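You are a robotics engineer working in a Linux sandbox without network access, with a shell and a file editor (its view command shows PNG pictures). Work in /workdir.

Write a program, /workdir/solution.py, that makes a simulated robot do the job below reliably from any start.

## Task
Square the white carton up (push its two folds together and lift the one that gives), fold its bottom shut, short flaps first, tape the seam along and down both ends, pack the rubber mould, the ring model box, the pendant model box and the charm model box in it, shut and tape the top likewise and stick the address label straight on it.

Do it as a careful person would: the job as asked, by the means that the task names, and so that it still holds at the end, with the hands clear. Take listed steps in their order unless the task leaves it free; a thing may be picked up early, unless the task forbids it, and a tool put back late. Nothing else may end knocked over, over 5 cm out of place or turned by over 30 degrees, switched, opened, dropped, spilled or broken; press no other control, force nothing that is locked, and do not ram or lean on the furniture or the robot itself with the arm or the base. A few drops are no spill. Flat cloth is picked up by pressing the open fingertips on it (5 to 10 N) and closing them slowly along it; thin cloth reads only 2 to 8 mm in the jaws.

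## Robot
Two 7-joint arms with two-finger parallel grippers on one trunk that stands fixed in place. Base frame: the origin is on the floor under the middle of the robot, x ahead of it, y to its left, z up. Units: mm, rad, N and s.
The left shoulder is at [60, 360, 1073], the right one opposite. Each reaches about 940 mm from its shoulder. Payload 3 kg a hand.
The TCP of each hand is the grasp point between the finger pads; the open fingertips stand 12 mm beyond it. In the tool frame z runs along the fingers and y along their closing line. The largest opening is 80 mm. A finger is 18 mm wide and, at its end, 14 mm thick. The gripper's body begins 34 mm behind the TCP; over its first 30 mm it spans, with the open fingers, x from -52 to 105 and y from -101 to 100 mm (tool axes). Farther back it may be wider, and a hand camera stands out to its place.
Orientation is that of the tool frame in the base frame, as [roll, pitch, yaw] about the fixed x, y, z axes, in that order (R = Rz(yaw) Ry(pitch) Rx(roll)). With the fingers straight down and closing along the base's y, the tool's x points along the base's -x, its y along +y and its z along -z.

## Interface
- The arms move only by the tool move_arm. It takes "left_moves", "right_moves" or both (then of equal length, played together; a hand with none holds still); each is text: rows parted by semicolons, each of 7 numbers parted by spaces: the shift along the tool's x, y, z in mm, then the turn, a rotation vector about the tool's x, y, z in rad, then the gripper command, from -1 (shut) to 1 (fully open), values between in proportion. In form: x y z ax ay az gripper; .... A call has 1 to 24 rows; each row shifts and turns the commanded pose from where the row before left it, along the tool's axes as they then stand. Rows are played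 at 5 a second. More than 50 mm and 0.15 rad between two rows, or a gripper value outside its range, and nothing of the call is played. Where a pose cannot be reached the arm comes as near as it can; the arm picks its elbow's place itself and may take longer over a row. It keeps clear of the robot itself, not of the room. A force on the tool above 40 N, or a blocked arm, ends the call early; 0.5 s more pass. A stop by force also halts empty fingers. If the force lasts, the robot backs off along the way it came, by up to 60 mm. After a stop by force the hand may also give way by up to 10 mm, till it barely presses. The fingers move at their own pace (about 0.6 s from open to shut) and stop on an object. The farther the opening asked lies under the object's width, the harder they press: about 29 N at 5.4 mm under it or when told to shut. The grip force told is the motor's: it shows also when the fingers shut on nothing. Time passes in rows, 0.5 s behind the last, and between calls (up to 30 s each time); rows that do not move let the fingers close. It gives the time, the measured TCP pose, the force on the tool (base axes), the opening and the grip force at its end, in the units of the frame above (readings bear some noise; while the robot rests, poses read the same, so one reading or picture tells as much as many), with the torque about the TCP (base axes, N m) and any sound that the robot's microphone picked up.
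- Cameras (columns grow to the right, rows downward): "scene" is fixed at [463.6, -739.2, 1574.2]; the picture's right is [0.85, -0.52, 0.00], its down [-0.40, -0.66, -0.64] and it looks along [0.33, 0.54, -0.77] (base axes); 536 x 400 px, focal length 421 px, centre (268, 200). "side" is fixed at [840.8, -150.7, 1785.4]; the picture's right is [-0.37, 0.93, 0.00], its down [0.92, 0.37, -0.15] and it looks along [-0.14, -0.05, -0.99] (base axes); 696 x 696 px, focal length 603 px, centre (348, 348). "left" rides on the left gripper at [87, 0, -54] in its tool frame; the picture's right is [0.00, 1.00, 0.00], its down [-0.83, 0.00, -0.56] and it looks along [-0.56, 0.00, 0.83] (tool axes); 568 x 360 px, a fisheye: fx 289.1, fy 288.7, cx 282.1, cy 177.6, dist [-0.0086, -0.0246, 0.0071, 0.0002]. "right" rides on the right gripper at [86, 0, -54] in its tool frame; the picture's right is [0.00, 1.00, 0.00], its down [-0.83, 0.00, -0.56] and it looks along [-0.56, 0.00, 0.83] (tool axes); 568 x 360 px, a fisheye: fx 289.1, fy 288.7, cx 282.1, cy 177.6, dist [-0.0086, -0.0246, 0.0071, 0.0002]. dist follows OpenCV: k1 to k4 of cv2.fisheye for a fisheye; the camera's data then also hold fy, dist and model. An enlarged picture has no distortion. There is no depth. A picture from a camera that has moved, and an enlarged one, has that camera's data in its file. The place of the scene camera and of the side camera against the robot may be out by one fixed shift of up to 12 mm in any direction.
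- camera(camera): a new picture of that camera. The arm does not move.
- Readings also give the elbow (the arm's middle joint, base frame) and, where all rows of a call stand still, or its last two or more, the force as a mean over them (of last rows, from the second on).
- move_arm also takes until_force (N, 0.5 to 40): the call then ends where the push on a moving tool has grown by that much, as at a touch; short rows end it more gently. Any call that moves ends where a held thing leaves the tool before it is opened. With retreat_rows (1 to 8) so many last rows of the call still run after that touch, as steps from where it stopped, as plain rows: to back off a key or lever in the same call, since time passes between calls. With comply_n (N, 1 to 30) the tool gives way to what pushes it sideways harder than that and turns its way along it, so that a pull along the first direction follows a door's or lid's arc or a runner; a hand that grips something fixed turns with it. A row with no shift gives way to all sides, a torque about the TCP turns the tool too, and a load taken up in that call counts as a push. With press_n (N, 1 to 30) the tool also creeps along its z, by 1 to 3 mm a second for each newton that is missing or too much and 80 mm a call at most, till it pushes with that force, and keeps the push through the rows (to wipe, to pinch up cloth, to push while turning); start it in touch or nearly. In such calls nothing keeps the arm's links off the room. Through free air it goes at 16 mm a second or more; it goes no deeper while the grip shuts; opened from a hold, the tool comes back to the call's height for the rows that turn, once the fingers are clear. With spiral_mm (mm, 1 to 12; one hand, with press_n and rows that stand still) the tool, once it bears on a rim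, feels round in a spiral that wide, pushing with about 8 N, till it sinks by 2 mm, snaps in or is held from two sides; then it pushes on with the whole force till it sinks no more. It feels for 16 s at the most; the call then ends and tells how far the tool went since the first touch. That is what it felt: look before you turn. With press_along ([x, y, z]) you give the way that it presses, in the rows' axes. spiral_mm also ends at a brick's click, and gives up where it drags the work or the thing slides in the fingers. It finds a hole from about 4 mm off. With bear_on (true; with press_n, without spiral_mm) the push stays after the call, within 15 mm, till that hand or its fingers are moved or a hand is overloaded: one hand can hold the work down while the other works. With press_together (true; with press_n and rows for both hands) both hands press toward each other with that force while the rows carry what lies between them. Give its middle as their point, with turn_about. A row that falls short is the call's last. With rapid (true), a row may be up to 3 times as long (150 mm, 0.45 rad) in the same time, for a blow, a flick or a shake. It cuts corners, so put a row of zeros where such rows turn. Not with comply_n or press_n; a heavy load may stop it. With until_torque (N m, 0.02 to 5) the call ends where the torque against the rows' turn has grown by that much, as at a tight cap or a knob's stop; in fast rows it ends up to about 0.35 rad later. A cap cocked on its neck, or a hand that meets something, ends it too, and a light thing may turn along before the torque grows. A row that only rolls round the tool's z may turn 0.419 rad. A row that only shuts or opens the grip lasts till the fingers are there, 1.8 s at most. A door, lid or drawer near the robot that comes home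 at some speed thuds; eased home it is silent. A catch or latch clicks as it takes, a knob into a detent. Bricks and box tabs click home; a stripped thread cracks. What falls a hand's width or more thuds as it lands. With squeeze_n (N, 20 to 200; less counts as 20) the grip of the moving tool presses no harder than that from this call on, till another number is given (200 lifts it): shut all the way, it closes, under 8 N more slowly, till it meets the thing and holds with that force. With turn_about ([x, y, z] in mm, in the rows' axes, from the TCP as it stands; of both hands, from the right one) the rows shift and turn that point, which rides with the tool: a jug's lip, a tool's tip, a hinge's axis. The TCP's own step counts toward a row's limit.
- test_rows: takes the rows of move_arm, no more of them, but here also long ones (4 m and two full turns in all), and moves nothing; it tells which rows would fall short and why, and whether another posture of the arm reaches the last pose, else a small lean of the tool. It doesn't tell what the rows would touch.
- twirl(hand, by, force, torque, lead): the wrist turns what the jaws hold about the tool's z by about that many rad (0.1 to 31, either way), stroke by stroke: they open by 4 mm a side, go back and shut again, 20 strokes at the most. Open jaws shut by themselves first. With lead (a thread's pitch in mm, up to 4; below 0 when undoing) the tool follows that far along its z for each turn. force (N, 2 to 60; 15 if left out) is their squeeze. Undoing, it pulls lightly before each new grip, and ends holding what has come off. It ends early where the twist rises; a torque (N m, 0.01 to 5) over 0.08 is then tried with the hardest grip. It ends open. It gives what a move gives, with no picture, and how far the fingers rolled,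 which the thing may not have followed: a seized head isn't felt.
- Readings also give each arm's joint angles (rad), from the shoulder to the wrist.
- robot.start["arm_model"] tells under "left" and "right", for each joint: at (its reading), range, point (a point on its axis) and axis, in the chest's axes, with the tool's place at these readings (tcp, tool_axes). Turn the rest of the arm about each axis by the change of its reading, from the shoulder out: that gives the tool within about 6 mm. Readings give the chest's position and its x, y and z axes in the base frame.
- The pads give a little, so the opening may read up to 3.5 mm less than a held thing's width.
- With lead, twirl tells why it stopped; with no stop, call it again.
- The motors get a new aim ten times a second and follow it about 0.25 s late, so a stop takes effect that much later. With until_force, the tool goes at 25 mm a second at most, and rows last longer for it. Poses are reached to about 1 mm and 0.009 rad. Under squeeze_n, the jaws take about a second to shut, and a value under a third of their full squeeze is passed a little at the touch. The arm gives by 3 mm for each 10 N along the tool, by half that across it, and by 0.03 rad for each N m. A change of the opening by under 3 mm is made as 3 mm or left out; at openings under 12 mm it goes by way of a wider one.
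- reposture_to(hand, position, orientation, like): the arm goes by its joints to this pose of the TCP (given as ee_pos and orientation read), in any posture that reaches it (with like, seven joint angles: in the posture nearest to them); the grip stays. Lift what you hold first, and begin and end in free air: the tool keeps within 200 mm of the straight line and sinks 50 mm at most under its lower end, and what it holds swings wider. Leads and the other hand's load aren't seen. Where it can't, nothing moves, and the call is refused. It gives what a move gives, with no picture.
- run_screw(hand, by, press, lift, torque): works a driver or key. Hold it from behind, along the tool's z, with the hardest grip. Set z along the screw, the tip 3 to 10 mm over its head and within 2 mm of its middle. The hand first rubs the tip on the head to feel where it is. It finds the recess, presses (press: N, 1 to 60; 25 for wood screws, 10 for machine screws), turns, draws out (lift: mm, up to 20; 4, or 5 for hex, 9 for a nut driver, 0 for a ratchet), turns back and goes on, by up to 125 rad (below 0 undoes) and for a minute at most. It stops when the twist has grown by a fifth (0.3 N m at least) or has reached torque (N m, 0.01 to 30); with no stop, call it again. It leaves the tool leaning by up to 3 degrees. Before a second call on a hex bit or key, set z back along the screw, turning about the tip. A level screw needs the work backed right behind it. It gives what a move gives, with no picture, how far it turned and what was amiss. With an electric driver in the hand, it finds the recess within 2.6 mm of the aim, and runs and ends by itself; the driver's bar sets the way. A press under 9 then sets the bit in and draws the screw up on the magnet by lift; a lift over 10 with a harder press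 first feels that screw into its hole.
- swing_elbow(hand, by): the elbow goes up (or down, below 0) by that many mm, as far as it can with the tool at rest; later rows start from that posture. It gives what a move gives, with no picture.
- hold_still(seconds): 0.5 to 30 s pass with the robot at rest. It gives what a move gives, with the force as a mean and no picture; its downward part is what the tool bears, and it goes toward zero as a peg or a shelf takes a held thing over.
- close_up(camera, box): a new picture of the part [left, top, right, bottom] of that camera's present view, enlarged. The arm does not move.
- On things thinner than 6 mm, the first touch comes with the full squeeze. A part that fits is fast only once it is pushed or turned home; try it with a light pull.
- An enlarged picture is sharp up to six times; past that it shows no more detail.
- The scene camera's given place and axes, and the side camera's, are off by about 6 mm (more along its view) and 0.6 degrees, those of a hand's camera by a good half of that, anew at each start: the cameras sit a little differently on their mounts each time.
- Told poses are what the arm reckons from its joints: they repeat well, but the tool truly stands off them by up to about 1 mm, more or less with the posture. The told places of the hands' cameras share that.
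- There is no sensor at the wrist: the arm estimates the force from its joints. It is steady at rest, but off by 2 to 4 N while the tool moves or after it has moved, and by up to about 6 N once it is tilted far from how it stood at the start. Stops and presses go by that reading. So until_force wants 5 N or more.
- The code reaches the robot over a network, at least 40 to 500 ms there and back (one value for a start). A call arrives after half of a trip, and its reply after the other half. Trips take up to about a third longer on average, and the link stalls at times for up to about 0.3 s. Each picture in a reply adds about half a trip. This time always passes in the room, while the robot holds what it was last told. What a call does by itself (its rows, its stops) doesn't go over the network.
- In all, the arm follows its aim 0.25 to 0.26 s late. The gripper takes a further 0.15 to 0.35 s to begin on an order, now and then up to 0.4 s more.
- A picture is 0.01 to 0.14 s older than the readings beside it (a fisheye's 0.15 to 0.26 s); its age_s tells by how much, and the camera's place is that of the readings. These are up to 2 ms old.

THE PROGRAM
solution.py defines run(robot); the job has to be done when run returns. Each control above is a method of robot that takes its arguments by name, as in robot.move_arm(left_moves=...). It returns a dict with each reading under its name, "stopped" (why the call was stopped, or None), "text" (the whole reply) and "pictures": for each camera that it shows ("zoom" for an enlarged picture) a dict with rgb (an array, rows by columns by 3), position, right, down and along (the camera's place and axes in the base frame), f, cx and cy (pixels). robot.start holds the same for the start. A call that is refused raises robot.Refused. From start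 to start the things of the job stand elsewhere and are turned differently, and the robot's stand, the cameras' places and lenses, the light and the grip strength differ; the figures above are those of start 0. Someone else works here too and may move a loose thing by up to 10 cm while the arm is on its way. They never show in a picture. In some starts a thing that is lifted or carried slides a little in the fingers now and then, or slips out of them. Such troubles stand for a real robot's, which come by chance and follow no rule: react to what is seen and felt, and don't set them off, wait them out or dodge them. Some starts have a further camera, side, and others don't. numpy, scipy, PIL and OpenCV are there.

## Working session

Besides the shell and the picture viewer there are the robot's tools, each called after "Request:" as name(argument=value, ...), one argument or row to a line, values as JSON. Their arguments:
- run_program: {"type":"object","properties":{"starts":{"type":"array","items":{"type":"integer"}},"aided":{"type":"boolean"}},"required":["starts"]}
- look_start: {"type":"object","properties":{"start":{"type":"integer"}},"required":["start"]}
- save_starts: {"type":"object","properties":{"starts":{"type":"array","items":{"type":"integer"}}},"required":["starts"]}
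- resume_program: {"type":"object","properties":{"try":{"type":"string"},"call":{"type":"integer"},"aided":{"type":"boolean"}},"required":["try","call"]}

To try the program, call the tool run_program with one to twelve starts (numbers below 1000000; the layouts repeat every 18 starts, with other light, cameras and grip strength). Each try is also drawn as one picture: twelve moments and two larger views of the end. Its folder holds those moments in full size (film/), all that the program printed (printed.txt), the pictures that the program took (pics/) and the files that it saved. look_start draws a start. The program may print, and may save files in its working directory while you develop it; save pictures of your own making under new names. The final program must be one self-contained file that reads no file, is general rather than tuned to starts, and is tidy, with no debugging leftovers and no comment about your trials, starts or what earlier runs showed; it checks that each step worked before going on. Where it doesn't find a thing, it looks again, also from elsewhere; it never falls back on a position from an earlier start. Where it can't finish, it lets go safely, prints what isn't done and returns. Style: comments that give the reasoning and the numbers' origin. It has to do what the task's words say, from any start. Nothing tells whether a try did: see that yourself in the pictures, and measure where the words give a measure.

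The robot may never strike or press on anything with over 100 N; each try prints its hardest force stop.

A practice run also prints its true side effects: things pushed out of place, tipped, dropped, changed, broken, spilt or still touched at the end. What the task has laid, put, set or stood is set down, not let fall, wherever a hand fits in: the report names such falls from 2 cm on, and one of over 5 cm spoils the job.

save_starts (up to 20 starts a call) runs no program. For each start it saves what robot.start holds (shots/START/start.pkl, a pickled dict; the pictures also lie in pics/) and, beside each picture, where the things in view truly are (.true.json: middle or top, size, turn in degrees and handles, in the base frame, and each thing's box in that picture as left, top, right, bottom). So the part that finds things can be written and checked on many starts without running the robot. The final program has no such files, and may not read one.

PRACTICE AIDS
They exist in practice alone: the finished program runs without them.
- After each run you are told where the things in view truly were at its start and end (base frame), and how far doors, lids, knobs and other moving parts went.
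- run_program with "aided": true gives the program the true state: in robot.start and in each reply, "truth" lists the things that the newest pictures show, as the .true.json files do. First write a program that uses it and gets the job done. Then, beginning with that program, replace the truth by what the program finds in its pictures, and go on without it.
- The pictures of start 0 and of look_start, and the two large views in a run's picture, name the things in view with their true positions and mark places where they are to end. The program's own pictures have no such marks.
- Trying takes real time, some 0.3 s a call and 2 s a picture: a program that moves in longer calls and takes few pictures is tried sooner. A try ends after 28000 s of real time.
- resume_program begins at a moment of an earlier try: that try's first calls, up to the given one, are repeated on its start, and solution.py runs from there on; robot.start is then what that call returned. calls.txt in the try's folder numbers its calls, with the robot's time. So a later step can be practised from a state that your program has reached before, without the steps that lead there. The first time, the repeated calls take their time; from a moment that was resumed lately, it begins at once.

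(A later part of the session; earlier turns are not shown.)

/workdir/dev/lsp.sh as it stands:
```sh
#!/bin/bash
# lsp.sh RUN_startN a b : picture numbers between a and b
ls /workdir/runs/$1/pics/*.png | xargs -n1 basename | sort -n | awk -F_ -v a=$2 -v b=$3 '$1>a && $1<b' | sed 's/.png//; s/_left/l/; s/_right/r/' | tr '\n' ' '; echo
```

Request:
run_program(
  starts=[153,154,155,156,157,158,159,160],
)

```text
start 153: the program ran to its end; ended at 1152 s after 637 calls; force stops 0; side effects: none; picture: runs/124_start153/film.png
truly, at the start (base frame, mm): white carton middle [493.0, -248.0, 742.0], turned -88.0 degrees; rubber mould middle [432.0, -78.0, 750.0], turned 109.0 degrees; white carton inside top [450.0, -250.0, 818.0], turned -88.0 degrees; ring model box middle [503.0, 37.0, 758.0], turned -71.0 degrees; pendant model box middle [442.0, 172.0, 755.0], turned -127.0 degrees; charm model box middle [628.0, 43.0, 755.0], turned -95.0 degrees; address label middle [681.0, -118.0, 815.0], turned -117.0 degrees; white carton back wall middle [497.0, -398.0, 751.0], turned to 178.0 degrees (shut 90.0, open 0.0); white carton back bottom flap middle [411.0, -401.0, 751.0], turned to 0.0 degrees (shut 90.0, open 0.0); white carton back top flap middle [584.0, -395.0, 751.0], turned to 0.0 degrees (shut 90.0, open 0.0); white carton left wall middle [492.0, -218.0, 748.0], turned to 2.0 degrees (shut 90.0, open 0.0); white carton front bottom flap middle [406.0, -251.0, 742.0], turned to 0.0 degrees (shut 90.0, open 0.0); white carton left bottom flap middle [409.0, -221.0, 748.0], turned to 0.0 degrees (shut 90.0, open 0.0); white carton front top flap middle [579.0, -246.0, 742.0], turned to 0.0 degrees (shut 90.0, open 0.0); white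 carton left top flap middle [574.0, -216.0, 748.0], turned to 0.0 degrees (shut 90.0, open 0.0); label feeder middle [704.0, -130.0, 777.0], turned -117.0 degrees
truly, at the end (base frame, mm): white carton middle [480.0, -97.0, 790.0], turned 167.0 degrees; rubber mould middle [578.0, 208.0, 750.0], turned 172.0 degrees; white carton inside top [497.0, -23.0, 748.0], turned 167.0 degrees; ring model box middle [663.0, 171.0, 758.0], turned -71.0 degrees; pendant model box middle [762.0, 93.0, 755.0], turned -127.0 degrees; charm model box middle [781.0, 210.0, 755.0], turned -140.0 degrees; address label middle [681.0, -118.0, 815.0], turned -117.0 degrees
truly, parts that move: white carton back wall turns from 90 (shut) to 0 (open) degrees: 178 at the start, 82 to 178 on the way, 91.4 at the end; white carton back bottom flap turns from 90 (shut) to 0 (open) degrees: 0 at the start, -1.5 to 90.3 on the way, 90.2 at the end; white carton back top flap turns from 90 (shut) to 0 (open) degrees: 0 at the start, -0.1 to 1 on the way, 0.1 at the end; white carton left wall turns from 90 (shut) to 0 (open) degrees: 2 at the start, 2 to 98 on the way, 88.6 at the end; white carton front bottom flap turns from 90 (shut) to 0 (open) degrees: 0 at the start, -1.7 to 90.3 on the way, 90.2 at the end; white carton left bottom flap turns from 90 (shut) to 0 (open) degrees: 0 at the start, 0 to 112.9 on the way, 89.9 at the end; white carton front top flap turns from 90 (shut) to 0 (open) degrees: 0 at the start, 0 to 6.4 on the way, 0.7 at the end; white carton left top flap turns from 90 (shut) to 0 (open) degrees: 0 at the start, 0 to 0 on the way, 0 at the end
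Trouble: stopped in row 5 (right hand): the held thing left the tool; the commanded pose is now the measured one
Trouble: the right arm cannot reach its work
Trouble: the right arm cannot reach its work
Trouble: the right arm cannot reach its work
Trouble: the right arm cannot reach its work
Trouble: the right arm cannot reach its work
Trouble: the right arm cannot reach its work
Trouble: the right arm cannot reach its work
Not done: pack the rubber mould; pack the ring model box; pack the pendant model box; pack the charm model box; fold the top shut; tape the top; stick the label on; put the tape gun back

start 154: the program ran to its end; ended at 1656 s after 871 calls; force stops 0; side effects: none; picture: runs/124_start154/film.png
truly, at the start (base frame, mm): white carton middle [652.0, -208.0, 742.0], turned -97.0 degrees; rubber mould middle [643.0, 147.0, 750.0], turned 69.0 degrees; white carton inside top [610.0, -204.0, 818.0], turned -97.0 degrees; ring model box middle [468.0, -209.0, 758.0], turned 70.0 degrees; pendant model box middle [528.0, 21.0, 755.0], turned -179.0 degrees; charm model box middle [401.0, -49.0, 755.0], turned 125.0 degrees; address label middle [665.0, -14.0, 815.0], turned -71.0 degrees; white carton back bottom flap middle [548.0, -347.0, 751.0], turned to 0.0 degrees (shut 90.0, open 0.0); white carton back wall middle [634.0, -357.0, 751.0], turned to 178.0 degrees (shut 90.0, open 0.0); label feeder middle [690.0, -6.0, 777.0], turned -71.0 degrees; white carton front bottom flap middle [566.0, -198.0, 742.0], turned to 0.0 degrees (shut 90.0, open 0.0); white carton back top flap middle [720.0, -367.0, 751.0], turned to 0.0 degrees (shut 90.0, open 0.0); white carton left bottom flap middle [573.0, -169.0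, 748.0], turned to 0.0 degrees (shut 90.0, open 0.0); red tape gun middle [607.0, -624.0, 769.0], turned 20.0 degrees; white carton left wall middle [655.0, -178.0, 748.0], turned to 2.0 degrees (shut 90.0, open 0.0); white carton front top flap middle [737.0, -218.0, 742.0], turned to 0.0 degrees (shut 90.0, open 0.0)
truly, at the end (base frame, mm): white carton middle [599.0, -317.0, 790.0], turned -180.0 degrees; rubber mould middle [598.0, -201.0, 754.0], turned -178.0 degrees; white carton inside top [599.0, -241.0, 748.0], turned -180.0 degrees; ring model box middle [597.0, -286.0, 762.0], turned -89.0 degrees; pendant model box middle [599.0, -206.0, 779.0], turned -89.0 degrees; charm model box middle [599.0, -282.0, 795.0], turned -90.0 degrees; address label middle [605.0, -209.0, 840.0], turned -90.0 degrees
truly, parts that move: white carton back bottom flap turns from 90 (shut) to 0 (open) degrees: 0 at the start, -1.5 to 90.3 on the way, 90 at the end; white carton back wall turns from 90 (shut) to 0 (open) degrees: 178 at the start, 79.8 to 178 on the way, 91.1 at the end; white carton front bottom flap turns from 90 (shut) to 0 (open) degrees: 0 at the start, -1.5 to 90.3 on the way, 90 at the end; white carton back top flap turns from 90 (shut) to 0 (open) degrees: 0 at the start, -1.5 to 90.3 on the way, 90.2 at the end; white carton left bottom flap turns from 90 (shut) to 0 (open) degrees: 0 at the start, 0 to 112.3 on the way, 89.7 at the end; white carton left wall turns from 90 (shut) to 0 (open) degrees: 2 at the start, 2 to 100.2 on the way, 88.9 at the end; white carton front top flap turns from 90 (shut) to 0 (open) degrees: 0 at the start, -1.4 to 90.3 on the way, 90.2 at the end; white carton left top flap turns from 90 (shut) to 0 (open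) degrees: 0 at the start, -0.9 to 107.3 on the way, 89.9 at the end
Done.

start 155: the program ran to its end; ended at 1502 s after 873 calls; force stops 0; side effects: none; picture: runs/124_start155/film.png
truly, at the start (base frame, mm): white carton middle [552.0, -180.0, 742.0], turned -96.0 degrees; rubber mould middle [607.0, -11.0, 750.0], turned 109.0 degrees; white carton inside top [510.0, -176.0, 818.0], turned -96.0 degrees; ring model box middle [544.0, 78.0, 758.0], turned -142.0 degrees; pendant model box middle [510.0, 238.0, 755.0], turned -22.0 degrees; charm model box middle [652.0, 116.0, 755.0], turned -1.0 degrees; address label middle [777.0, 49.0, 815.0], turned -83.0 degrees; white carton back top flap middle [622.0, -338.0, 751.0], turned to 0.0 degrees (shut 90.0, open 0.0); white carton back wall middle [536.0, -329.0, 751.0], turned to 178.0 degrees (shut 90.0, open 0.0); white carton right top flap middle [615.0, -368.0, 744.0], turned to -0.0 degrees (shut 90.0, open 0.0); white carton front top flap middle [638.0, -189.0, 742.0], turned to 0.0 degrees (shut 90.0, open 0.0); white carton right wall middle [533.0, -359.0, 744.0], turned to 2.0 degrees (shut 90.0, open 0.0); white carton left top flap middle [637.0, -159.0, 748.0], turned to 0.0 degrees (shut 90.0, open 0.0); white carton left wall middle [555.0, -150.0, 748.0], turned to 2.0 degrees (shut 90.0, open 0.0); white carton back bottom flap middle [450.0, -320.0, 751.0], turned to 0.0 degrees (shut 90.0, open 0.0); white carton right bottom flap middle [451.0, -351.0, 744.0], turned to -0.0 degrees (shut 90.0, open 0.0)
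truly, at the end (base frame, mm): white carton middle [634.0, -219.0, 790.0], turned 122.0 degrees; rubber mould middle [736.0, -158.0, 754.0], turned 122.0 degrees; white carton inside top [700.0, -178.0, 748.0], turned 122.0 degrees; ring model box middle [663.0, -201.0, 762.0], turned 32.0 degrees; pendant model box middle [728.0, -160.0, 779.0], turned -149.0 degrees; charm model box middle [668.0, -198.0, 795.0], turned -149.0 degrees; address label middle [727.0, -158.0, 840.0], turned -148.0 degrees
truly, parts that move: white carton back top flap turns from 90 (shut) to 0 (open) degrees: 0 at the start, -1.1 to 90.3 on the way, 90.2 at the end; white carton back wall turns from 90 (shut) to 0 (open) degrees: 178 at the start, 80.8 to 178 on the way, 91 at the end; white carton right top flap turns from 90 (shut) to 0 (open) degrees: -0 at the start, -0 to 107.2 on the way, 89.9 at the end; white carton front top flap turns from 90 (shut) to 0 (open) degrees: 0 at the start, -1.5 to 90.3 on the way, 90.2 at the end; white carton right wall turns from 90 (shut) to 0 (open) degrees: 2 at the start, 2 to 99.2 on the way, 89 at the end; white carton left top flap turns from 90 (shut) to 0 (open) degrees: 0 at the start, -0.3 to 106.3 on the way, 89.9 at the end; white carton left wall turns from 90 (shut) to 0 (open) degrees: 2 at the start, 2 to 99.2 on the way, 89 at the end; white carton back bottom flap turns from 90 (shut) to 0 (open) degrees: 0 at the start, -1.5 to 90.3 on the way, 90 at the end
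Done.

start 156: the program ran to its end; ended at 1460 s after 886 calls; force stops 0; side effects: none; picture: runs/124_start156/film.png
truly, at the start (base frame, mm): white carton middle [692.0, -215.0, 742.0], turned -100.0 degrees; rubber mould middle [679.0, 213.0, 750.0], turned -100.0 degrees; white carton inside top [651.0, -208.0, 818.0], turned -100.0 degrees; ring model box middle [583.0, 108.0, 758.0], turned -157.0 degrees; pendant model box middle [572.0, 256.0, 755.0], turned 173.0 degrees; charm model box middle [625.0, -21.0, 755.0], turned -6.0 degrees; address label middle [688.0, 95.0, 815.0], turned -96.0 degrees; label feeder middle [714.0, 93.0, 777.0], turned -96.0 degrees; white carton back bottom flap middle [581.0, -348.0, 751.0], turned to 0.0 degrees (shut 90.0, open 0.0); white carton front bottom flap middle [607.0, -201.0, 742.0], turned to 0.0 degrees (shut 90.0, open 0.0); white carton left bottom flap middle [616.0, -172.0, 748.0], turned to 0.0 degrees (shut 90.0, open 0.0); white carton back wall middle [666.0, -363.0, 751.0], turned to 178.0 degrees (shut 90.0, open 0.0); white carton left wall middle [698.0, -186.0, 748.0], turned to 2.0 degrees (shut 90.0, open 0.0); white carton back top flap middle [751.0, -378.0, 751.0], turned to 0.0 degrees (shut 90.0, open 0.0); white carton front top flap middle [777.0, -230.0, 742.0], turned to 0.0 degrees (shut 90.0, open 0.0); white carton left top flap middle [779.0, -200.0, 748.0], turned to 0.0 degrees (shut 90.0, open 0.0)
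truly, at the end (base frame, mm): white carton middle [593.0, -255.0, 790.0], turned 168.0 degrees; rubber mould middle [616.0, -140.0, 754.0], turned -12.0 degrees; white carton inside top [609.0, -180.0, 748.0], turned 168.0 degrees; ring model box middle [598.0, -222.0, 762.0], turned 78.0 degrees; pendant model box middle [618.0, -134.0, 779.0], turned 168.0 degrees; charm model box middle [600.0, -225.0, 795.0], turned 168.0 degrees; address label middle [615.0, -149.0, 840.0], turned -102.0 degrees
truly, parts that move: white carton back bottom flap turns from 90 (shut) to 0 (open) degrees: 0 at the start, -1.5 to 90.3 on the way, 90 at the end; white carton front bottom flap turns from 90 (shut) to 0 (open) degrees: 0 at the start, -1.7 to 90.3 on the way, 90 at the end; white carton left bottom flap turns from 90 (shut) to 0 (open) degrees: 0 at the start, 0 to 108.5 on the way, 89.7 at the end; white carton back wall turns from 90 (shut) to 0 (open) degrees: 178 at the start, 81 to 178 on the way, 91 at the end; white carton left wall turns from 90 (shut) to 0 (open) degrees: 2 at the start, 2 to 99 on the way, 89 at the end; white carton back top flap turns from 90 (shut) to 0 (open) degrees: 0 at the start, -1.4 to 90.3 on the way, 90.2 at the end; white carton front top flap turns from 90 (shut) to 0 (open) degrees: 0 at the start, -1.5 to 90.3 on the way, 90.1 at the end; white carton left top flap turns from 90 (shut) to 0 (open) degrees: 0 at the start, -0.4 to 107.2 on the way, 89.8 at the end
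Done.

start 157: the program ran to its end; ended at 2123 s after 1015 calls; force stops 1, the hardest at 40 N; side effects: none; picture: runs/124_start157/film.png
truly, at the start (base frame, mm): white carton middle [541.0, -111.0, 742.0], turned -96.0 degrees; rubber mould middle [510.0, 80.0, 750.0], turned 19.0 degrees; white carton inside top [500.0, -107.0, 818.0], turned -96.0 degrees; ring model box middle [417.0, 76.0, 758.0], turned 2.0 degrees; pendant model box middle [506.0, 281.0, 755.0], turned 59.0 degrees; charm model box middle [623.0, 258.0, 755.0], turned -105.0 degrees; address label middle [719.0, 113.0, 815.0], turned -61.0 degrees; white carton back wall middle [526.0, -261.0, 751.0], turned to 178.0 degrees (shut 90.0, open 0.0); white carton back top flap middle [612.0, -269.0, 751.0], turned to 0.0 degrees (shut 90.0, open 0.0); white carton back bottom flap middle [440.0, -252.0, 751.0], turned to 0.0 degrees (shut 90.0, open 0.0); white carton front top flap middle [627.0, -120.0, 742.0], turned to 0.0 degrees (shut 90.0, open 0.0); white carton left wall middle [544.0, -81.0, 748.0], turned to 2.0 degrees (shut 90.0, open 0.0); white carton left top flap middle [626.0, -90.0, 748.0], turned to 0.0 degrees (shut 90.0, open 0.0); white carton front bottom flap middle [456.0, -103.0, 742.0], turned to 0.0 degrees (shut 90.0, open 0.0); white carton left bottom flap middle [462.0, -73.0, 748.0], turned to 0.0 degrees (shut 90.0, open 0.0); red tape gun middle [680.0, -521.0, 769.0], turned -9.0 degrees
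truly, at the end (base frame, mm): white carton middle [591.0, -238.0, 790.0], turned -180.0 degrees; rubber mould middle [590.0, -119.0, 754.0], turned -180.0 degrees; white carton inside top [591.0, -161.0, 748.0], turned -180.0 degrees; ring model box middle [591.0, -208.0, 762.0], turned 90.0 degrees; charm model box middle [585.0, -200.0, 795.0], turned -89.0 degrees; address label middle [589.0, -124.0, 840.0], turned -90.0 degrees
truly, parts that move: white carton back wall turns from 90 (shut) to 0 (open) degrees: 178 at the start, 80.9 to 178 on the way, 91.1 at the end; white carton back top flap turns from 90 (shut) to 0 (open) degrees: 0 at the start, -1.7 to 90.3 on the way, 90.2 at the end; white carton back bottom flap turns from 90 (shut) to 0 (open) degrees: 0 at the start, -16.3 to 90.3 on the way, 90 at the end; white carton front top flap turns from 90 (shut) to 0 (open) degrees: 0 at the start, -1.5 to 90.3 on the way, 90.2 at the end; white carton left wall turns from 90 (shut) to 0 (open) degrees: 2 at the start, 2 to 99.1 on the way, 88.9 at the end; white carton left top flap turns from 90 (shut) to 0 (open) degrees: 0 at the start, -0.7 to 108.6 on the way, 89.9 at the end; white carton front bottom flap turns from 90 (shut) to 0 (open) degrees: 0 at the start, -16.5 to 90.3 on the way, 90 at the end; white carton left bottom flap turns from 90 (shut) to 0 (open) degrees: 0 at the start, 0 to 111.2 on the way, 89.7 at the end
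Done.

start 158: the program ran to its end; ended at 1827 s after 965 calls; force stops 0; side effects: none; picture: runs/124_start158/film.png
truly, at the start (base frame, mm): white carton middle [534.0, -145.0, 742.0], turned -23.0 degrees; rubber mould middle [559.0, 93.0, 750.0], turned 115.0 degrees; white carton inside top [518.0, -184.0, 818.0], turned -23.0 degrees; ring model box middle [446.0, 104.0, 758.0], turned 145.0 degrees; pendant model box middle [629.0, 267.0, 755.0], turned -126.0 degrees; charm model box middle [509.0, 232.0, 755.0], turned 178.0 degrees; address label middle [728.0, 75.0, 815.0], turned -103.0 degrees; white carton left wall middle [507.0, -133.0, 748.0], turned to 2.0 degrees (shut 90.0, open 0.0); white carton left bottom flap middle [474.0, -209.0, 748.0], turned to 0.0 degrees (shut 90.0, open 0.0); white carton front bottom flap middle [500.0, -224.0, 742.0], turned to 0.0 degrees (shut 90.0, open 0.0); white carton back wall middle [672.0, -204.0, 751.0], turned to 178.0 degrees (shut 90.0, open 0.0); white carton back bottom flap middle [638.0, -284.0, 751.0], turned to 0.0 degrees (shut 90.0, open 0.0); white carton left top flap middle [539.0, -57.0, 748.0], turned to 0.0 degrees (shut 90.0, open 0.0); white carton front top flap middle [568.0, -66.0, 742.0], turned to 0.0 degrees (shut 90.0, open 0.0); white carton back top flap middle [706.0, -125.0, 751.0], turned to 0.0 degrees (shut 90.0, open 0.0); label feeder middle [754.0, 69.0, 777.0], turned -103.0 degrees
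truly, at the end (base frame, mm): white carton middle [590.0, -236.0, 790.0], turned 168.0 degrees; rubber mould middle [617.0, -122.0, 754.0], turned -13.0 degrees; white carton inside top [606.0, -161.0, 748.0], turned 168.0 degrees; ring model box middle [593.0, -205.0, 762.0], turned -13.0 degrees; pendant model box middle [609.0, -131.0, 779.0], turned -103.0 degrees; charm model box middle [598.0, -203.0, 795.0], turned 78.0 degrees; address label middle [622.0, -127.0, 840.0], turned -103.0 degrees
truly, parts that move: white carton left wall turns from 90 (shut) to 0 (open) degrees: 2 at the start, 2 to 99.6 on the way, 88.9 at the end; white carton left bottom flap turns from 90 (shut) to 0 (open) degrees: 0 at the start, 0 to 107.6 on the way, 89.7 at the end; white carton front bottom flap turns from 90 (shut) to 0 (open) degrees: 0 at the start, -16.5 to 90.3 on the way, 90 at the end; white carton back wall turns from 90 (shut) to 0 (open) degrees: 178 at the start, 80.4 to 178 on the way, 91.1 at the end; white carton back bottom flap turns from 90 (shut) to 0 (open) degrees: 0 at the start, -17 to 90.3 on the way, 90 at the end; white carton left top flap turns from 90 (shut) to 0 (open) degrees: 0 at the start, -1.5 to 108.2 on the way, 89.9 at the end; white carton front top flap turns from 90 (shut) to 0 (open) degrees: 0 at the start, -1.7 to 90.3 on the way, 90.2 at the end; white carton back top flap turns from 90 (shut) to 0 (open) degrees: 0 at the start, -1.5 to 90.3 on the way, 90.2 at the end
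Done.

start 159: the program ran to its end; ended at 1742 s after 1006 calls; force stops 0; side effects: none; picture: runs/124_start159/film.png
truly, at the start (base frame, mm): white carton middle [738.0, -282.0, 742.0], turned -111.0 degrees; rubber mould middle [703.0, -53.0, 750.0], turned -41.0 degrees; white carton inside top [699.0, -267.0, 818.0], turned -111.0 degrees; ring model box middle [623.0, 55.0, 758.0], turned 133.0 degrees; pendant model box middle [736.0, 79.0, 755.0], turned 118.0 degrees; charm model box middle [681.0, 209.0, 755.0], turned -141.0 degrees; address label middle [856.0, 33.0, 815.0], turned -87.0 degrees; white carton back bottom flap middle [604.0, -391.0, 751.0], turned to 0.0 degrees (shut 90.0, open 0.0); white carton right bottom flap middle [597.0, -421.0, 744.0], turned to -0.0 degrees (shut 90.0, open 0.0); white carton front bottom flap middle [658.0, -251.0, 742.0], turned to 0.0 degrees (shut 90.0, open 0.0); white carton left bottom flap middle [672.0, -224.0, 748.0], turned to 0.0 degrees (shut 90.0, open 0.0); label feeder middle [882.0, 35.0, 777.0], turned -87.0 degrees; white carton back wall middle [685.0, -422.0, 751.0], turned to 178.0 degrees (shut 90.0, open 0.0); white carton right wall middle [674.0, -450.0, 744.0], turned to 2.0 degrees (shut 90.0, open 0.0); white carton left wall middle [749.0, -254.0, 748.0], turned to 2.0 degrees (shut 90.0, open 0.0); white carton back top flap middle [766.0, -453.0, 751.0], turned to 0.0 degrees (shut 90.0, open 0.0)
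truly, at the end (base frame, mm): white carton middle [650.0, -205.0, 790.0], turned 109.0 degrees; rubber mould middle [761.0, -165.0, 754.0], turned 109.0 degrees; white carton inside top [722.0, -180.0, 748.0], turned 109.0 degrees; ring model box middle [681.0, -188.0, 762.0], turned -71.0 degrees; pendant model box middle [753.0, -166.0, 779.0], turned 18.0 degrees; charm model box middle [686.0, -190.0, 795.0], turned 19.0 degrees; address label middle [757.0, -171.0, 840.0], turned -161.0 degrees
truly, parts that move: white carton back bottom flap turns from 90 (shut) to 0 (open) degrees: 0 at the start, -15.7 to 90.3 on the way, 89.9 at the end; white carton right bottom flap turns from 90 (shut) to 0 (open) degrees: -0 at the start, -0 to 108.3 on the way, 89.7 at the end; white carton front bottom flap turns from 90 (shut) to 0 (open) degrees: 0 at the start, -15.6 to 90.3 on the way, 89.9 at the end; white carton left bottom flap turns from 90 (shut) to 0 (open) degrees: 0 at the start, 0 to 108.8 on the way, 89.7 at the end; white carton back wall turns from 90 (shut) to 0 (open) degrees: 178 at the start, 80.5 to 178 on the way, 91.1 at the end; white carton right wall turns from 90 (shut) to 0 (open) degrees: 2 at the start, 2 to 99.5 on the way, 88.9 at the end; white carton left wall turns from 90 (shut) to 0 (open) degrees: 2 at the start, 2 to 99.5 on the way, 88.9 at the end; white carton back top flap turns from 90 (shut) to 0 (open) degrees: 0 at the start, -1.5 to 90.3 on the way, 90.1 at the end
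Done.

start 160: the program ran to its end; ended at 2030 s after 1009 calls; force stops 0; side effects: none; picture: runs/124_start160/film.png
truly, at the start (base frame, mm): white carton middle [653.0, -147.0, 742.0], turned -98.0 degrees; rubber mould middle [626.0, 67.0, 750.0], turned -31.0 degrees; white carton inside top [611.0, -141.0, 818.0], turned -98.0 degrees; ring model box middle [531.0, 50.0, 758.0], turned -2.0 degrees; pendant model box middle [579.0, 242.0, 755.0], turned 57.0 degrees; charm model box middle [487.0, 177.0, 755.0], turned 126.0 degrees; address label middle [744.0, 157.0, 815.0], turned -95.0 degrees; white carton back bottom flap middle [546.0, -284.0, 751.0], turned to 0.0 degrees (shut 90.0, open 0.0); white carton right bottom flap middle [546.0, -314.0, 744.0], turned to -0.0 degrees (shut 90.0, open 0.0); white carton back wall middle [632.0, -296.0, 751.0], turned to 178.0 degrees (shut 90.0, open 0.0); white carton front bottom flap middle [568.0, -135.0, 742.0], turned to 0.0 degrees (shut 90.0, open 0.0); white carton left bottom flap middle [576.0, -106.0, 748.0], turned to 0.0 degrees (shut 90.0, open 0.0); white carton right wall middle [628.0, -326.0, 744.0], turned to 2.0 degrees (shut 90.0, open 0.0); white carton left wall middle [657.0, -118.0, 748.0], turned to 2.0 degrees (shut 90.0, open 0.0); label feeder middle [770.0, 155.0, 777.0], turned -95.0 degrees; white carton back top flap middle [717.0, -308.0, 751.0], turned to 0.0 degrees (shut 90.0, open 0.0)
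truly, at the end (base frame, mm): white carton middle [594.0, -184.0, 790.0], turned 144.0 degrees; rubber mould middle [664.0, -88.0, 754.0], turned 144.0 degrees; white carton inside top [638.0, -121.0, 748.0], turned 144.0 degrees; ring model box middle [611.0, -155.0, 762.0], turned 145.0 degrees; pendant model box middle [660.0, -92.0, 779.0], turned -125.0 degrees; charm model box middle [614.0, -153.0, 795.0], turned -125.0 degrees; address label middle [654.0, -90.0, 840.0], turned -126.0 degrees
truly, parts that move: white carton back bottom flap turns from 90 (shut) to 0 (open) degrees: 0 at the start, -1.5 to 90.3 on the way, 89.9 at the end; white carton right bottom flap turns from 90 (shut) to 0 (open) degrees: -0 at the start, -0 to 106.6 on the way, 89.7 at the end; white carton back wall turns from 90 (shut) to 0 (open) degrees: 178 at the start, 80.1 to 178 on the way, 91.2 at the end; white carton front bottom flap turns from 90 (shut) to 0 (open) degrees: 0 at the start, -1.4 to 90.3 on the way, 89.9 at the end; white carton left bottom flap turns from 90 (shut) to 0 (open) degrees: 0 at the start, 0 to 109.3 on the way, 89.7 at the end; white carton right wall turns from 90 (shut) to 0 (open) degrees: 2 at the start, 2 to 99.9 on the way, 88.8 at the end; white carton left wall turns from 90 (shut) to 0 (open) degrees: 2 at the start, 2 to 99.9 on the way, 88.8 at the end; white carton back top flap turns from 90 (shut) to 0 (open) degrees: 0 at the start, -1.5 to 90.3 on the way, 90.2 at the end
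Trouble: stopped in row 5 (right hand): the held thing left the tool; the commanded pose is now the measured one
Trouble: stopped (right hand): the held thing left the tool; the commanded pose is now the measured one
Done.
```

```bash
cd /workdir; dev/lsp.sh 124_start153 480 700; cat dev/tidy.py; sed -n 50,135p src/e_eyes.py
```

```text
490l 496r 501r 505r 511l 514l 517l 520l 524l 529l 542l 554r 565r 569r 575l 584r 588r 594l 602r 606r 613l 621r 625r 631l 639r 644r 650l 658r 662r 668l 676r 681r 687l 
"""rebuilds Eyes from the pictures of a tidy run: e=tidy('108_start113'); p=e.pic(1044)"""
import json
exec(open('/workdir/dev/off.py').read())
def tidy(run):
    robot=Fake(); rig=Rig(robot); e=Eyes(rig)
    def campose(d): return Pose(vec(*d['position']),Rotation.from_matrix(np.column_stack([d[k] for k in('right','down','along')])).as_matrix())
    M={h:rig.pose(h).inverse()@campose(START['pictures'][h]) for h in HANDS}
    rig.other_arm=lambda h:np.zeros((1,0,4))
    def pic(n,o=80):
        f=glob.glob('/workdir/runs/%s/pics/%03d_*.png'%(run,n))[0]; h=f.split('_')[-1][:-4]; d=json.load(open(f[:-3]+'json')); d['rgb']=cv2.imread(f)[:,:,::-1].copy()
        P=campose(d)@M[h].inverse(); rig.reading=dict(START,**{h+'_ee_pos':P.p,h+'_orientation':Rotation.from_matrix(P.R).as_euler('xyz'),h+'_opening':o})
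        robot.camera=lambda camera:{'pictures':{h:d}}; return e.shoot(h)
    N=sorted({int(f.split('/')[-1].split('_')[0]) for f in glob.glob('/workdir/runs/%s/pics/*.png'%run)})[1:9]
    e.look_round=lambda h:[pic(n) for n in (N[:4] if h=='left' else N[4:])]
    rig.park=rig.shift=lambda *a,**k:0; rig.travel=lambda h,*p:p[0]; rig.touch=lambda *a:Pose(vec(0,0,752.5))
    e.survey(); e.pic=pic; return e
def viewpoint(place, yaw, angle):
    R = lean(turn(Z, yaw) @ X, angle - 34)
    return Pose(place - R @ CAMERA, R)


def carton_shape(lower, upper, skew=90):
    """The opened carton: how far in the flaps of each end are, and the angle between its walls.

    The flaps are listed as far, left, near, right. Shut ones join, as tape hides their seam.
    """
    parts = []
    sides = 2 * [(LENGTH / 2, WIDTH / 2, SHORT_CREASE), (WIDTH / 2, LENGTH / 2, LONG_CREASE)]
    for k, (out, half, height) in enumerate(sides):
        side = spot(0, 0, 0, 90 * k)
        parts.append(side @ boxes((out, out + BOARD, -half, half, -height, height)))
        for end, angle in ((-1, lower[k]), (1, upper[k])):
            crease = side @ Pose(vec(out + BOARD / 2, 0, height), turn(Y, -angle))
            parts.append(crease @ brick(BOARD, 2 * half - 4, FLAP + (angle == 90)) * (1, 1, end))
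    return np.vstack(parts) @ np.array([X, vec(cos(skew), sin(skew), 0), Z])


class Eyes:
    """The hand cameras and what they have found; keeps the rig's picture of the room up to date."""

    def __init__(self, rig):
        self.rig = rig
        self.mounts, self.bench_colour, self.places, self.heights = {}, {}, {}, {}
        self.things, self.rounds = dict(THINGS), dict.fromkeys(HANDS, 0)
        self.lifted = set()                             # the things that may have fallen over
        self.top = self.front = self.right = self.left = None
        self.lower = self.upper = self.skew = None      # of the carton, once it is opened

    def shoot(self, hand):
        rig = self.rig
        picture = Picture(rig.robot.camera(camera=hand)["pictures"][hand], hand)
        jaw = rig.opening(hand) / 2
        finger = boxes((-11, 11, jaw - 2, jaw + 19, -34, 13), (-14, 16, jaw - 3, jaw + 35, -34, -12),
                       (-30, 33, 0, 100, -45, -31))
        picture.hide(rig.pose(hand) @ np.vstack([finger, finger * (1, -1, 1)]))
        if rig.load[hand] is not None:
            picture.hide(rig.pose(hand) @ (1.15 * rig.load[hand][None, :, :3]))
        picture.hide(np.array([ball[:3] + 0.9 * ball[3] * (2 * CORNERS - 1) @ picture.pose.R.T
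                               for ball in rig.other_arm(hand)[0]
                               if (picture.pose.inverse() @ ball[:3])[2] > ball[3]]).reshape(-1, 8, 3))
        if self.mounts:
            picture.pose = picture.told @ self.mounts[hand]
            picture.sort_colours(self.bench_colour[hand])
        return picture

    def look(self, hand, target, yaw, distance=360, angle=35):
        """A picture of a point, from as near that heading as the arm comes with ease."""
        views = []
        for aside in (0, -20, 20, -45, 45, -75, 75):
            for slant in (angle, angle - 15, angle + 10):
                ray = turn(Z, yaw + aside) @ vec(sin(slant), 0, -cos(slant))
                # The fingers hide the far side of the picture, so the camera aims beyond the point.
                views.append([viewpoint(target - distance * ray, yaw + aside, slant + 8)])
        self.rig.travel(hand, *views)
        return self.shoot(hand)

    def look_round(self, hand):
        """Pictures of that hand's half of the bench, from other places each time."""
        dx, dy, turned = ((0, 0, 0), (-30, 40, 10), (-30, -40, -10))[self.rounds[hand] % 3]
        self.rounds[hand] += 1
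        self.rig.park(OTHER[hand])
        pictures = []
        for x, y, yaw, angle in SURVEY[hand]:
            self.rig.travel(hand, [viewpoint(vec(x + dx, y + dy, 1180), yaw + turned, angle)])
            pictures.append(self.shoot(hand))
        return pictures

    def survey(self):
        """Calibrates the cameras and finds the bench and all on it."""
        rig = self.rig
        lowest = min(rig.pose(hand).p[2] for hand in HANDS)
        rig.room["bench"] = boxes((200, 2000, -1500, 1500, 0, min(lowest, 980) - 40))
        pictures = self.look_round("left") + self.look_round("right")
        details = shared_details(pictures, lowest - 270)
        self.mounts, points = calibrate(pictures, *details)
        for hand in HANDS:
            pixels = np.vstack([p.rgb[p.seen > 0.99] for p in pictures if p.hand == hand]).astype(float)
            self.bench_colour[hand] = np.median(pixels[pixels[:, 0] > 1.4 * pixels[:, 2]], axis=0)
        for picture in pictures:
            picture.pose = picture.told @ self.mounts[picture.hand]
            picture.sort_colours(self.bench_colour[picture.hand])
        # The lowest dense layer of details is the flat carton; each thing found then tells the height better.
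```

View /workdir/runs/124_start153/film.png

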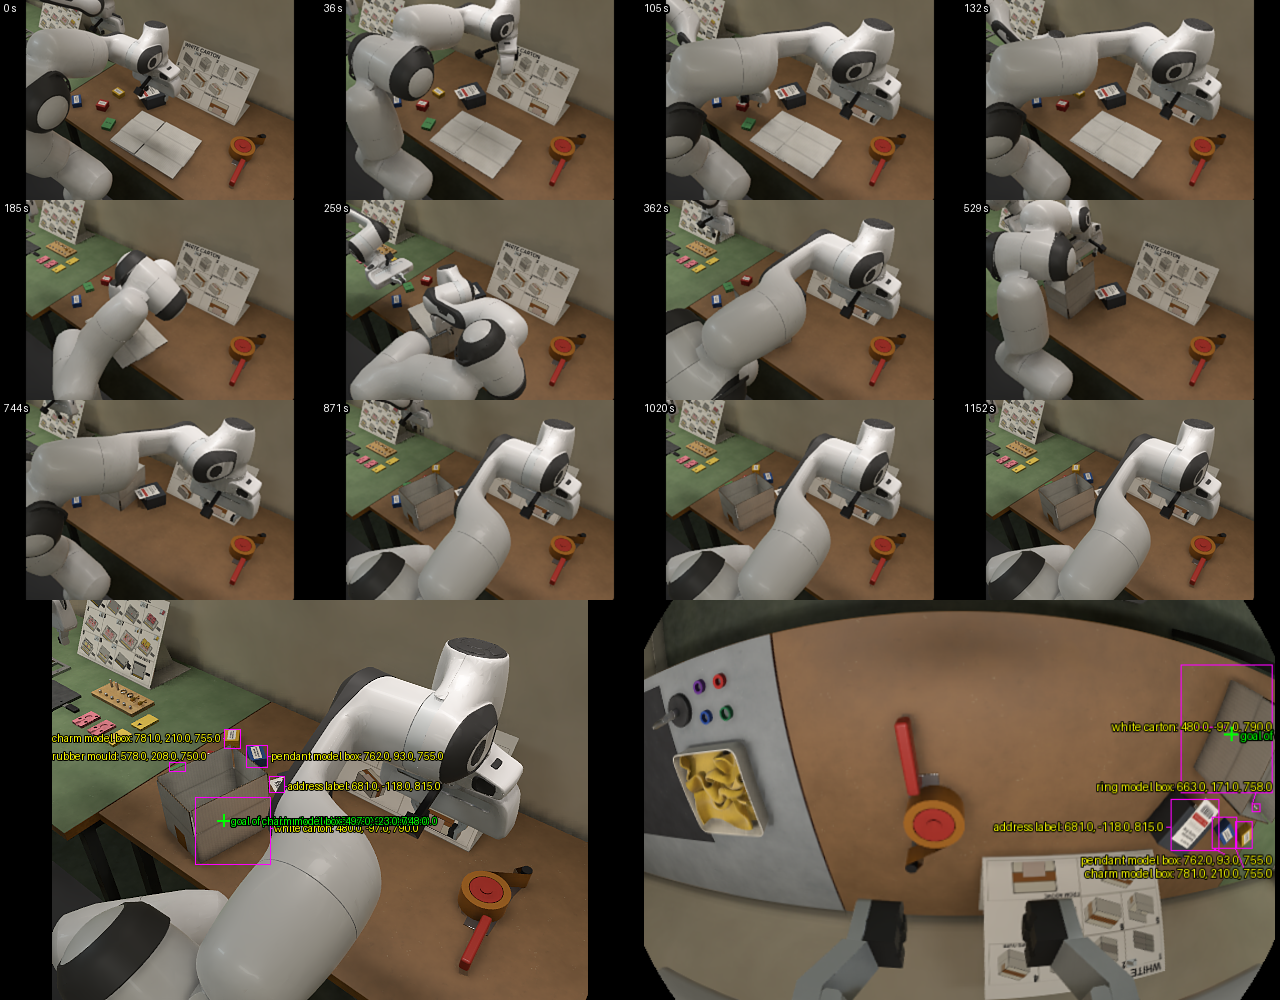

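```bash
cd /workdir && sed -n 280,392p src/g_job.py; grep -n "^THINGS" -A12 src/e_eyes.py | cut -c1-130; cat dev/off.py
```

```text
        # Where the right hand feels the carton against the left tells its length to the millimetre.
        slack = {"left": low, "right": rig.touch("right", flat.R @ X * -15).p - (flat @ squaring("right", 0)).p}
        rig.move({hand: [flat @ squaring(hand, a) + slack[hand] for a in OPENING] for hand in HANDS}, step=4)
        rig.bear("right", 25, rig.aim["right"].R[:, 2], 40)
        eyes.lower, eyes.upper, eyes.skew = OPEN, OPEN, 90
        lying = eyes.place("carton", flat @ LYING)
        rig.go("left", [rig.aim["left"] + lying.R @ by for by in (vec(-15, 0, 0), vec(-40, 20, 0))], step=8)
        rig.shift("left", 180 * Z)

    def lock(self):
        """Folds one short flap in, which keeps the walls from springing back; it only fits a square carton."""
        rig, eyes = self.rig, self.eyes
        for _ in range(6):
            pictures = self.look_into_mouth()
            if not eyes.recognise("carton", pictures):
                pictures = [eyes.look("left", self.carton.p, self.carton.yaw + 20, 420, 35)]
                check(eyes.recognise("carton", pictures), "the carton did not open")
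            if eyes.flap(2, pictures) > 35:
                break
            if abs(eyes.skew - 90) > 1.5:
                rig.shift("right", -WIDTH * cos(eyes.skew) * self.carton.R[:, 0], step=3)
                continue
            rig.grip("left", 0)
            path = rig.travel("left", self.carton @ locking())
            rig.go("left", path[1], step=25)
            rig.go("left", path[2:], step=6)
            rig.go("left", path[::-1], step=25)
            eyes.expect(2, 52)
        rig.go("right", [rig.aim["right"] + self.carton.R @ by for by in (vec(6, 10, 0), vec(40, 40, 0))], step=5)
        rig.shift("right", 100 * Z)

    def roll(self, axis, angle, shape, grasp):
        """Turns the carton between both hands; gives the pose in which that leaves it."""
        rig, carton = self.rig, self.carton
        axis = carton.R @ axis
        approach, carry, retreat = ({hand: rolling(hand, carton, axis, angle, shape, grasp)[k] for hand in HANDS}
                                    for k in range(3))
        self.take_stand({hand: carton.inverse() @ (approach[hand] + carry[hand] + retreat[hand]) for hand in HANDS}, 40)
        check(not rig.move({hand: approach[hand][:2] for hand in HANDS}, until_force=12),
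              "a hand met something beside the carton")
        idle = (rig.force("left") - rig.force("right")) @ axis
        rig.move({hand: approach[hand][2:] for hand in HANDS}, step=4)
        check((rig.force("left") - rig.force("right")) @ axis > idle + 4, "the carton is not between the hands")
        rig.move(carry, step=15, angle=0.1)
        rig.move(retreat, step=10, angle=0.1)
        return rolled(carton, axis, angle, shape)

    def look_over(self):
        eyes = self.eyes
        eyes.find("carton", "left", [eyes.look(hand, self.carton.p, -SIDE[hand] * 50) for hand in HANDS])

    def stand_up(self):
        if self.carton.R[2, 2] < 0.5:
            self.eyes.place("carton", self.roll(*STANDING_UP))
        self.look_over()

    def turn_over(self):
        eyes = self.eyes
        if eyes.lower is OPEN:
            self.bring(FLIPPING)
            carton = self.roll(*TURNING_OVER)
            eyes.lower, eyes.upper, eyes.skew = SHUT, OPEN, 90
            eyes.place("carton", carton @ Pose(0 * Z, turn(Y, 180)))
        self.look_over()

    # ------------------------------------------------------------ shutting and taping an end

    def fold(self):
        rig, eyes = self.rig, self.eyes
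        self.bring(*SEALING)
        if eyes.upper[1] < FOLDED:
            self.crease()
            rig.grip("right", 80)
            gap = FLAP * (sin(eyes.upper[2]) - sin(eyes.upper[0])) / 2
            rig.go("right", self.carton @ holding_short_flaps(gap), step=12)
            self.fold_long_flap("left", 1)
        self.stand_by_flaps(1)
        if eyes.upper[3] < FOLDED:
            self.fold_long_flap("right", 3)
        self.stand_by_flaps(3)

    def crease(self):
        """Overbends the short flaps; each springs back by half, far enough in for one hand to hold both."""
        rig, eyes = self.rig, self.eyes
        for _ in range(7):
            self.take_stand({"left": sum(folding("left"), []),
                             "right": holding_short_flaps() + creasing(1) + creasing(-1)}, 70)
            pictures = self.confirm([eyes.shoot(hand) for hand in HANDS])
            angle, k = min((eyes.flap(k, pictures), k) for k in (0, 2))
            if angle > 49:
                return
            # The short flaps pass the long ones by 2 mm, which a lean of 1.6 degrees uses up.
            if self.jammed or eyes.upper[1::2].max() > 1.6:
                self.spread()
                continue
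            path = self.carton @ creasing(1 - k, angle)
            rig.grip("right", 0)
            rig.go("right", path[:2])
            self.jammed = rig.go("right", path[2:-1], step=6, until_force=28)
            check(not self.jammed, "a short flap is caught on a long one")
            rig.go("right", [path[-1], self.carton @ holding_short_flaps()[0]])
            eyes.expect(k, 58)
        raise Trouble("the short flaps do not stay in")

    def spread(self):
        """Bends both long flaps outward at once, so that each hand holds the carton against the other."""
        self.take_stand({hand: spreading(hand) for hand in HANDS}, 70)
        self.rig.move({hand: self.carton @ (spreading(hand) + spreading(hand)[::-1]) for hand in HANDS}, step=8)
        self.eyes.expect([1, 3], -6)
        self.jammed = False

    def fold_long_flap(self, hand, k):
        """Folds a long flap flat. It springs back by half, which still keeps the short flaps down."""
23:THINGS = {"carton": Thing("white", boxes((-178, 30, -122, 122, 6, 7), (-80, 178, -123, 123, 11, 12),
24-                                          (-180, 180, -47, 47, 6, 8))),
25-          "gun": Thing("red", boxes((-64, 64, -10.5, 10.5, 14, 44)),
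26-                       boxes((-66, 70, -12, 12, 0, 46), (66, 178, -30, 82, 0, 59), (150, 242, -48, 25, 0, 59)),
27-                       disc(35.7) + AXLE + 26 * Z),
28-          "feeder": Thing("white", boxes((-57, 57, -38, 38, 74.5, 75)),
29-                          boxes((-33, 86, -61, 61, 0, 76), (-57, -33, -38, 38, 70, 76))),
30-          **GOODS}
31-# After a fall the goods may rest on any face.
32-RESTS = {name: [Thing(thing.colour, brick(*np.delete(thing.size, up), thing.size[up])) for up in (2, 0, 1)]
33-         for name, thing in GOODS.items()}
34-# The gun's plate, handle and roll, with the core's two ends. Grey says little, as the carton is
35-# grey too, and glare may turn the tape the colour of the bench.
import glob,pickle,time
exec(''.join(open(f).read() for f in sorted(glob.glob('/workdir/src/*.py'))))
np.set_printoptions(suppress=True,linewidth=200,precision=2)
START=pickle.load(open('/workdir/shots/13/start.pkl','rb'))
ARMS={h:Arm(START,h) for h in HANDS}
TABLE=boxes((365,1200,-1500,1500,0,740))[0]
def rate(h,paths,tries=48,blocks=None):
    return ARMS[h].postures(subdivide(paths,50,.2),blocks or [TABLE],tries)
SURV=(0,2,3,5,6,7,9,10,12,14)
def truth(s):
    import json
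    T={t['name']:t for f in glob.glob(f'/workdir/shots/{s%18}/pics/*.true.json') for t in json.load(open(f))['things']}
    if s%18==7: T['white carton']=dict(centre=[744,-300,742],yaw=-127)
    return T
PAL={'bench':(40,70,110),'white':(255,255,255),'dark':(60,60,60),'green':(0,200,0),'red':(0,0,255),'blue':(255,60,0),'amber':(0,200,255)}
def classes(p): return np.uint8(sum(p.colours[k][...,None]*np.array(v) for k,v in PAL.items())*p.seen[...,None])

class Fake:
    class Refused(Exception): pass
    def __init__(s): s.start=START
def replay(f):
    """runs Eyes.survey on saved pictures"""
    D=pickle.load(open(f,'rb')); robot=Fake(); rig=Rig(robot); eyes=Eyes(rig); T={}
    def look_round(h):
        out=[]
        for d in D:
            if d['hand']==h:
                rig.reading=d['reading']; robot.camera=lambda camera:{'pictures':{h:d}}; out.append(eyes.shoot(h)); T.update({t['name']:t for t in d['truth'] or []})
        return out
    eyes.look_round=look_round; rig.park=rig.shift=lambda *a,**k:0; rig.travel=lambda h,*p:p[0]; rig.touch=lambda *a:Pose(vec(0,0,752.5))
    eyes.survey(); return eyes,T
def drawroom(room,extra=(),name=''):
    im=np.full((330,480,3),255,np.uint8); px=lambda P:np.int32(np.stack([(520-P[...,1])/2.9,(1200-P[...,0])/2.9],-1))
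    for n,sh in room.items():
        for c in sh: cv2.fillConvexPoly(im,cv2.convexHull(px(c)),{'bench':(170,200,230),'neighbours':(220,220,220),'carton':(255,255,255),'leaflet':(150,150,150),'feeder':(0,0,0)}.get(n) or PAL[THINGS[n].colour])
    for sh,col in extra:
        for c in sh: cv2.polylines(im,[cv2.convexHull(px(c))],True,col)
    cv2.putText(im,str(name),(3,20),0,.7,(0,0,255),2); return im
def grid(ims,n):
    ims=list(ims)+[0*ims[0]]*(-len(ims)%n); cv2.imwrite('/workdir/tmp/m.png',np.vstack([np.hstack(ims[i:i+n]) for i in range(0,len(ims),n)]))
def overlay(p,shapes,im=None):
    im=p.rgb[:,:,::-1].copy() if im is None else im; im=np.uint8(im*(0.5+0.5*p.seen[...,None]))
    for sh in shapes: cv2.drawContours(im,cv2.findContours(np.uint8(p.outline(sh)),cv2.RETR_EXTERNAL,1)[0],-1,(255,0,255))
    return im[::-1,::-1]
def world(s):
    d=pickle.load(open(f'/workdir/tmp/rooms/{s}.pkl','rb')); rig=Rig(Fake()); e=Eyes(rig); rig.room=d['room']; e.places={n:Pose(*v) for n,v in d['places'].items()}; e.front,e.right,e.left=d['edges']; e.top=740
    return rig,e,Planner(rig,e)
def unplain(o):
    if isinstance(o,tuple) and len(o)==3 and isinstance(o[0],str) and o[0]=='@G': return Thing(*o[1])
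    if isinstance(o,tuple) and len(o)==3 and isinstance(o[0],str) and o[0]=='@P': return Pose(o[1],o[2])
    if isinstance(o,tuple) and len(o)==3 and isinstance(o[0],str): return [OPEN,SHUT,ERECTING,FLIPPING,FILLING,ADDRESSING,*SEALING][o[1]] if o[0]=='@C' else tuple(unplain(o[1]))
    if isinstance(o,dict): return {k:unplain(v) for k,v in o.items()}
    if isinstance(o,list): return [unplain(v) for v in o]
    return o
def shots(run,*ns):
    """rebuilds eyes and pictures from saved shots (call numbers; all if none)"""
    d=sorted(glob.glob(f'/workdir/runs/{run}*'),key=len)[0]; out=[]
    for f in [f'{d}/shot_{n:04d}.pkl' for n in ns] or sorted(glob.glob(d+'/shot_*')):
        s=pickle.load(open(f,'rb')); robot=Fake(); rig=Rig(robot); e=Eyes(rig); vars(e).update(unplain(s['eyes'])); rig.room=s['room']; rig.reading=s['reading']; rig.load=s['load']
        robot.camera=lambda camera:{'pictures':{camera:s}}; p=e.shoot(s['hand']); p.truth={t['name']:t for t in s['truth']}; p.n=int(f[-8:-4]); p.eyes=e; out.append(p)
    return e,out
def half(im,k=.6): return cv2.resize(im,None,fx=k,fy=k,interpolation=cv2.INTER_AREA)
def marks(p,shape,colour=None,im=None,k=1,crop=True):
    im=np.uint8(255*(p.rgb[:,:,::-1]/255.)**.7*(0.5+0.5*p.seen[...,None])); u,n,st=p.edges(shape,colour,2); q=p.project(rim(shape)[0][u])
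    im=cv2.resize(im,None,fx=2,fy=2)
    for a,ok in zip(q,st.max(1)>.35): cv2.circle(im,tuple(np.int32(2*a+1)),1,(0,255,0) if ok else (0,0,255),-1)
    if len(q):
        c=(q.min(0)+q.max(0)); r=np.ptp(q,axis=0).max()+40; im=cv2.getRectSubPix(im,(int(2*r),int(2*r)),tuple(map(float,c)))
    return cv2.resize(im[::-1,::-1],(int(400*k),)*2,interpolation=cv2.INTER_AREA)
def truestate(T,near):
    """true centre, yaw, skew, flap angles by name"""
    W={n.split()[2]:t for n,t in T.items() if n.endswith(' wall')}
    if 'white carton' in T: W['front']=T['white carton']
    c=[(vec(*W[a]['centre'])+W[b]['centre'])/2 for a,b in (('left','right'),('front','back')) if a in W and b in W]
    return (np.mean(c,0).round(1) if c else None),T.get('white carton',{}).get('yaw'),[t['now'] for n,t in W.items() if n in('left','right')][:1],{''.join(w[0] for w in n.replace('back','K').split()[2:4]):round(t['now']) for n,t in T.items() if n.endswith('flap') and abs(t['now'])>.9}
_fit=fit; SH=[]
def fit(*a):
    r=_fit(*a); SH.append(int(100*r[1])); return r
def resurvey(run,first=0):
    d=sorted(glob.glob(f'/workdir/runs/{run}*'),key=len)[0]; D=[pickle.load(open(f,'rb')) for f in sorted(glob.glob(d+'/shot_*'))[first:first+8]]
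    f='/tmp/sv_%s.pkl'%run; pickle.dump(D,open(f,'wb')); return replay(f)
```

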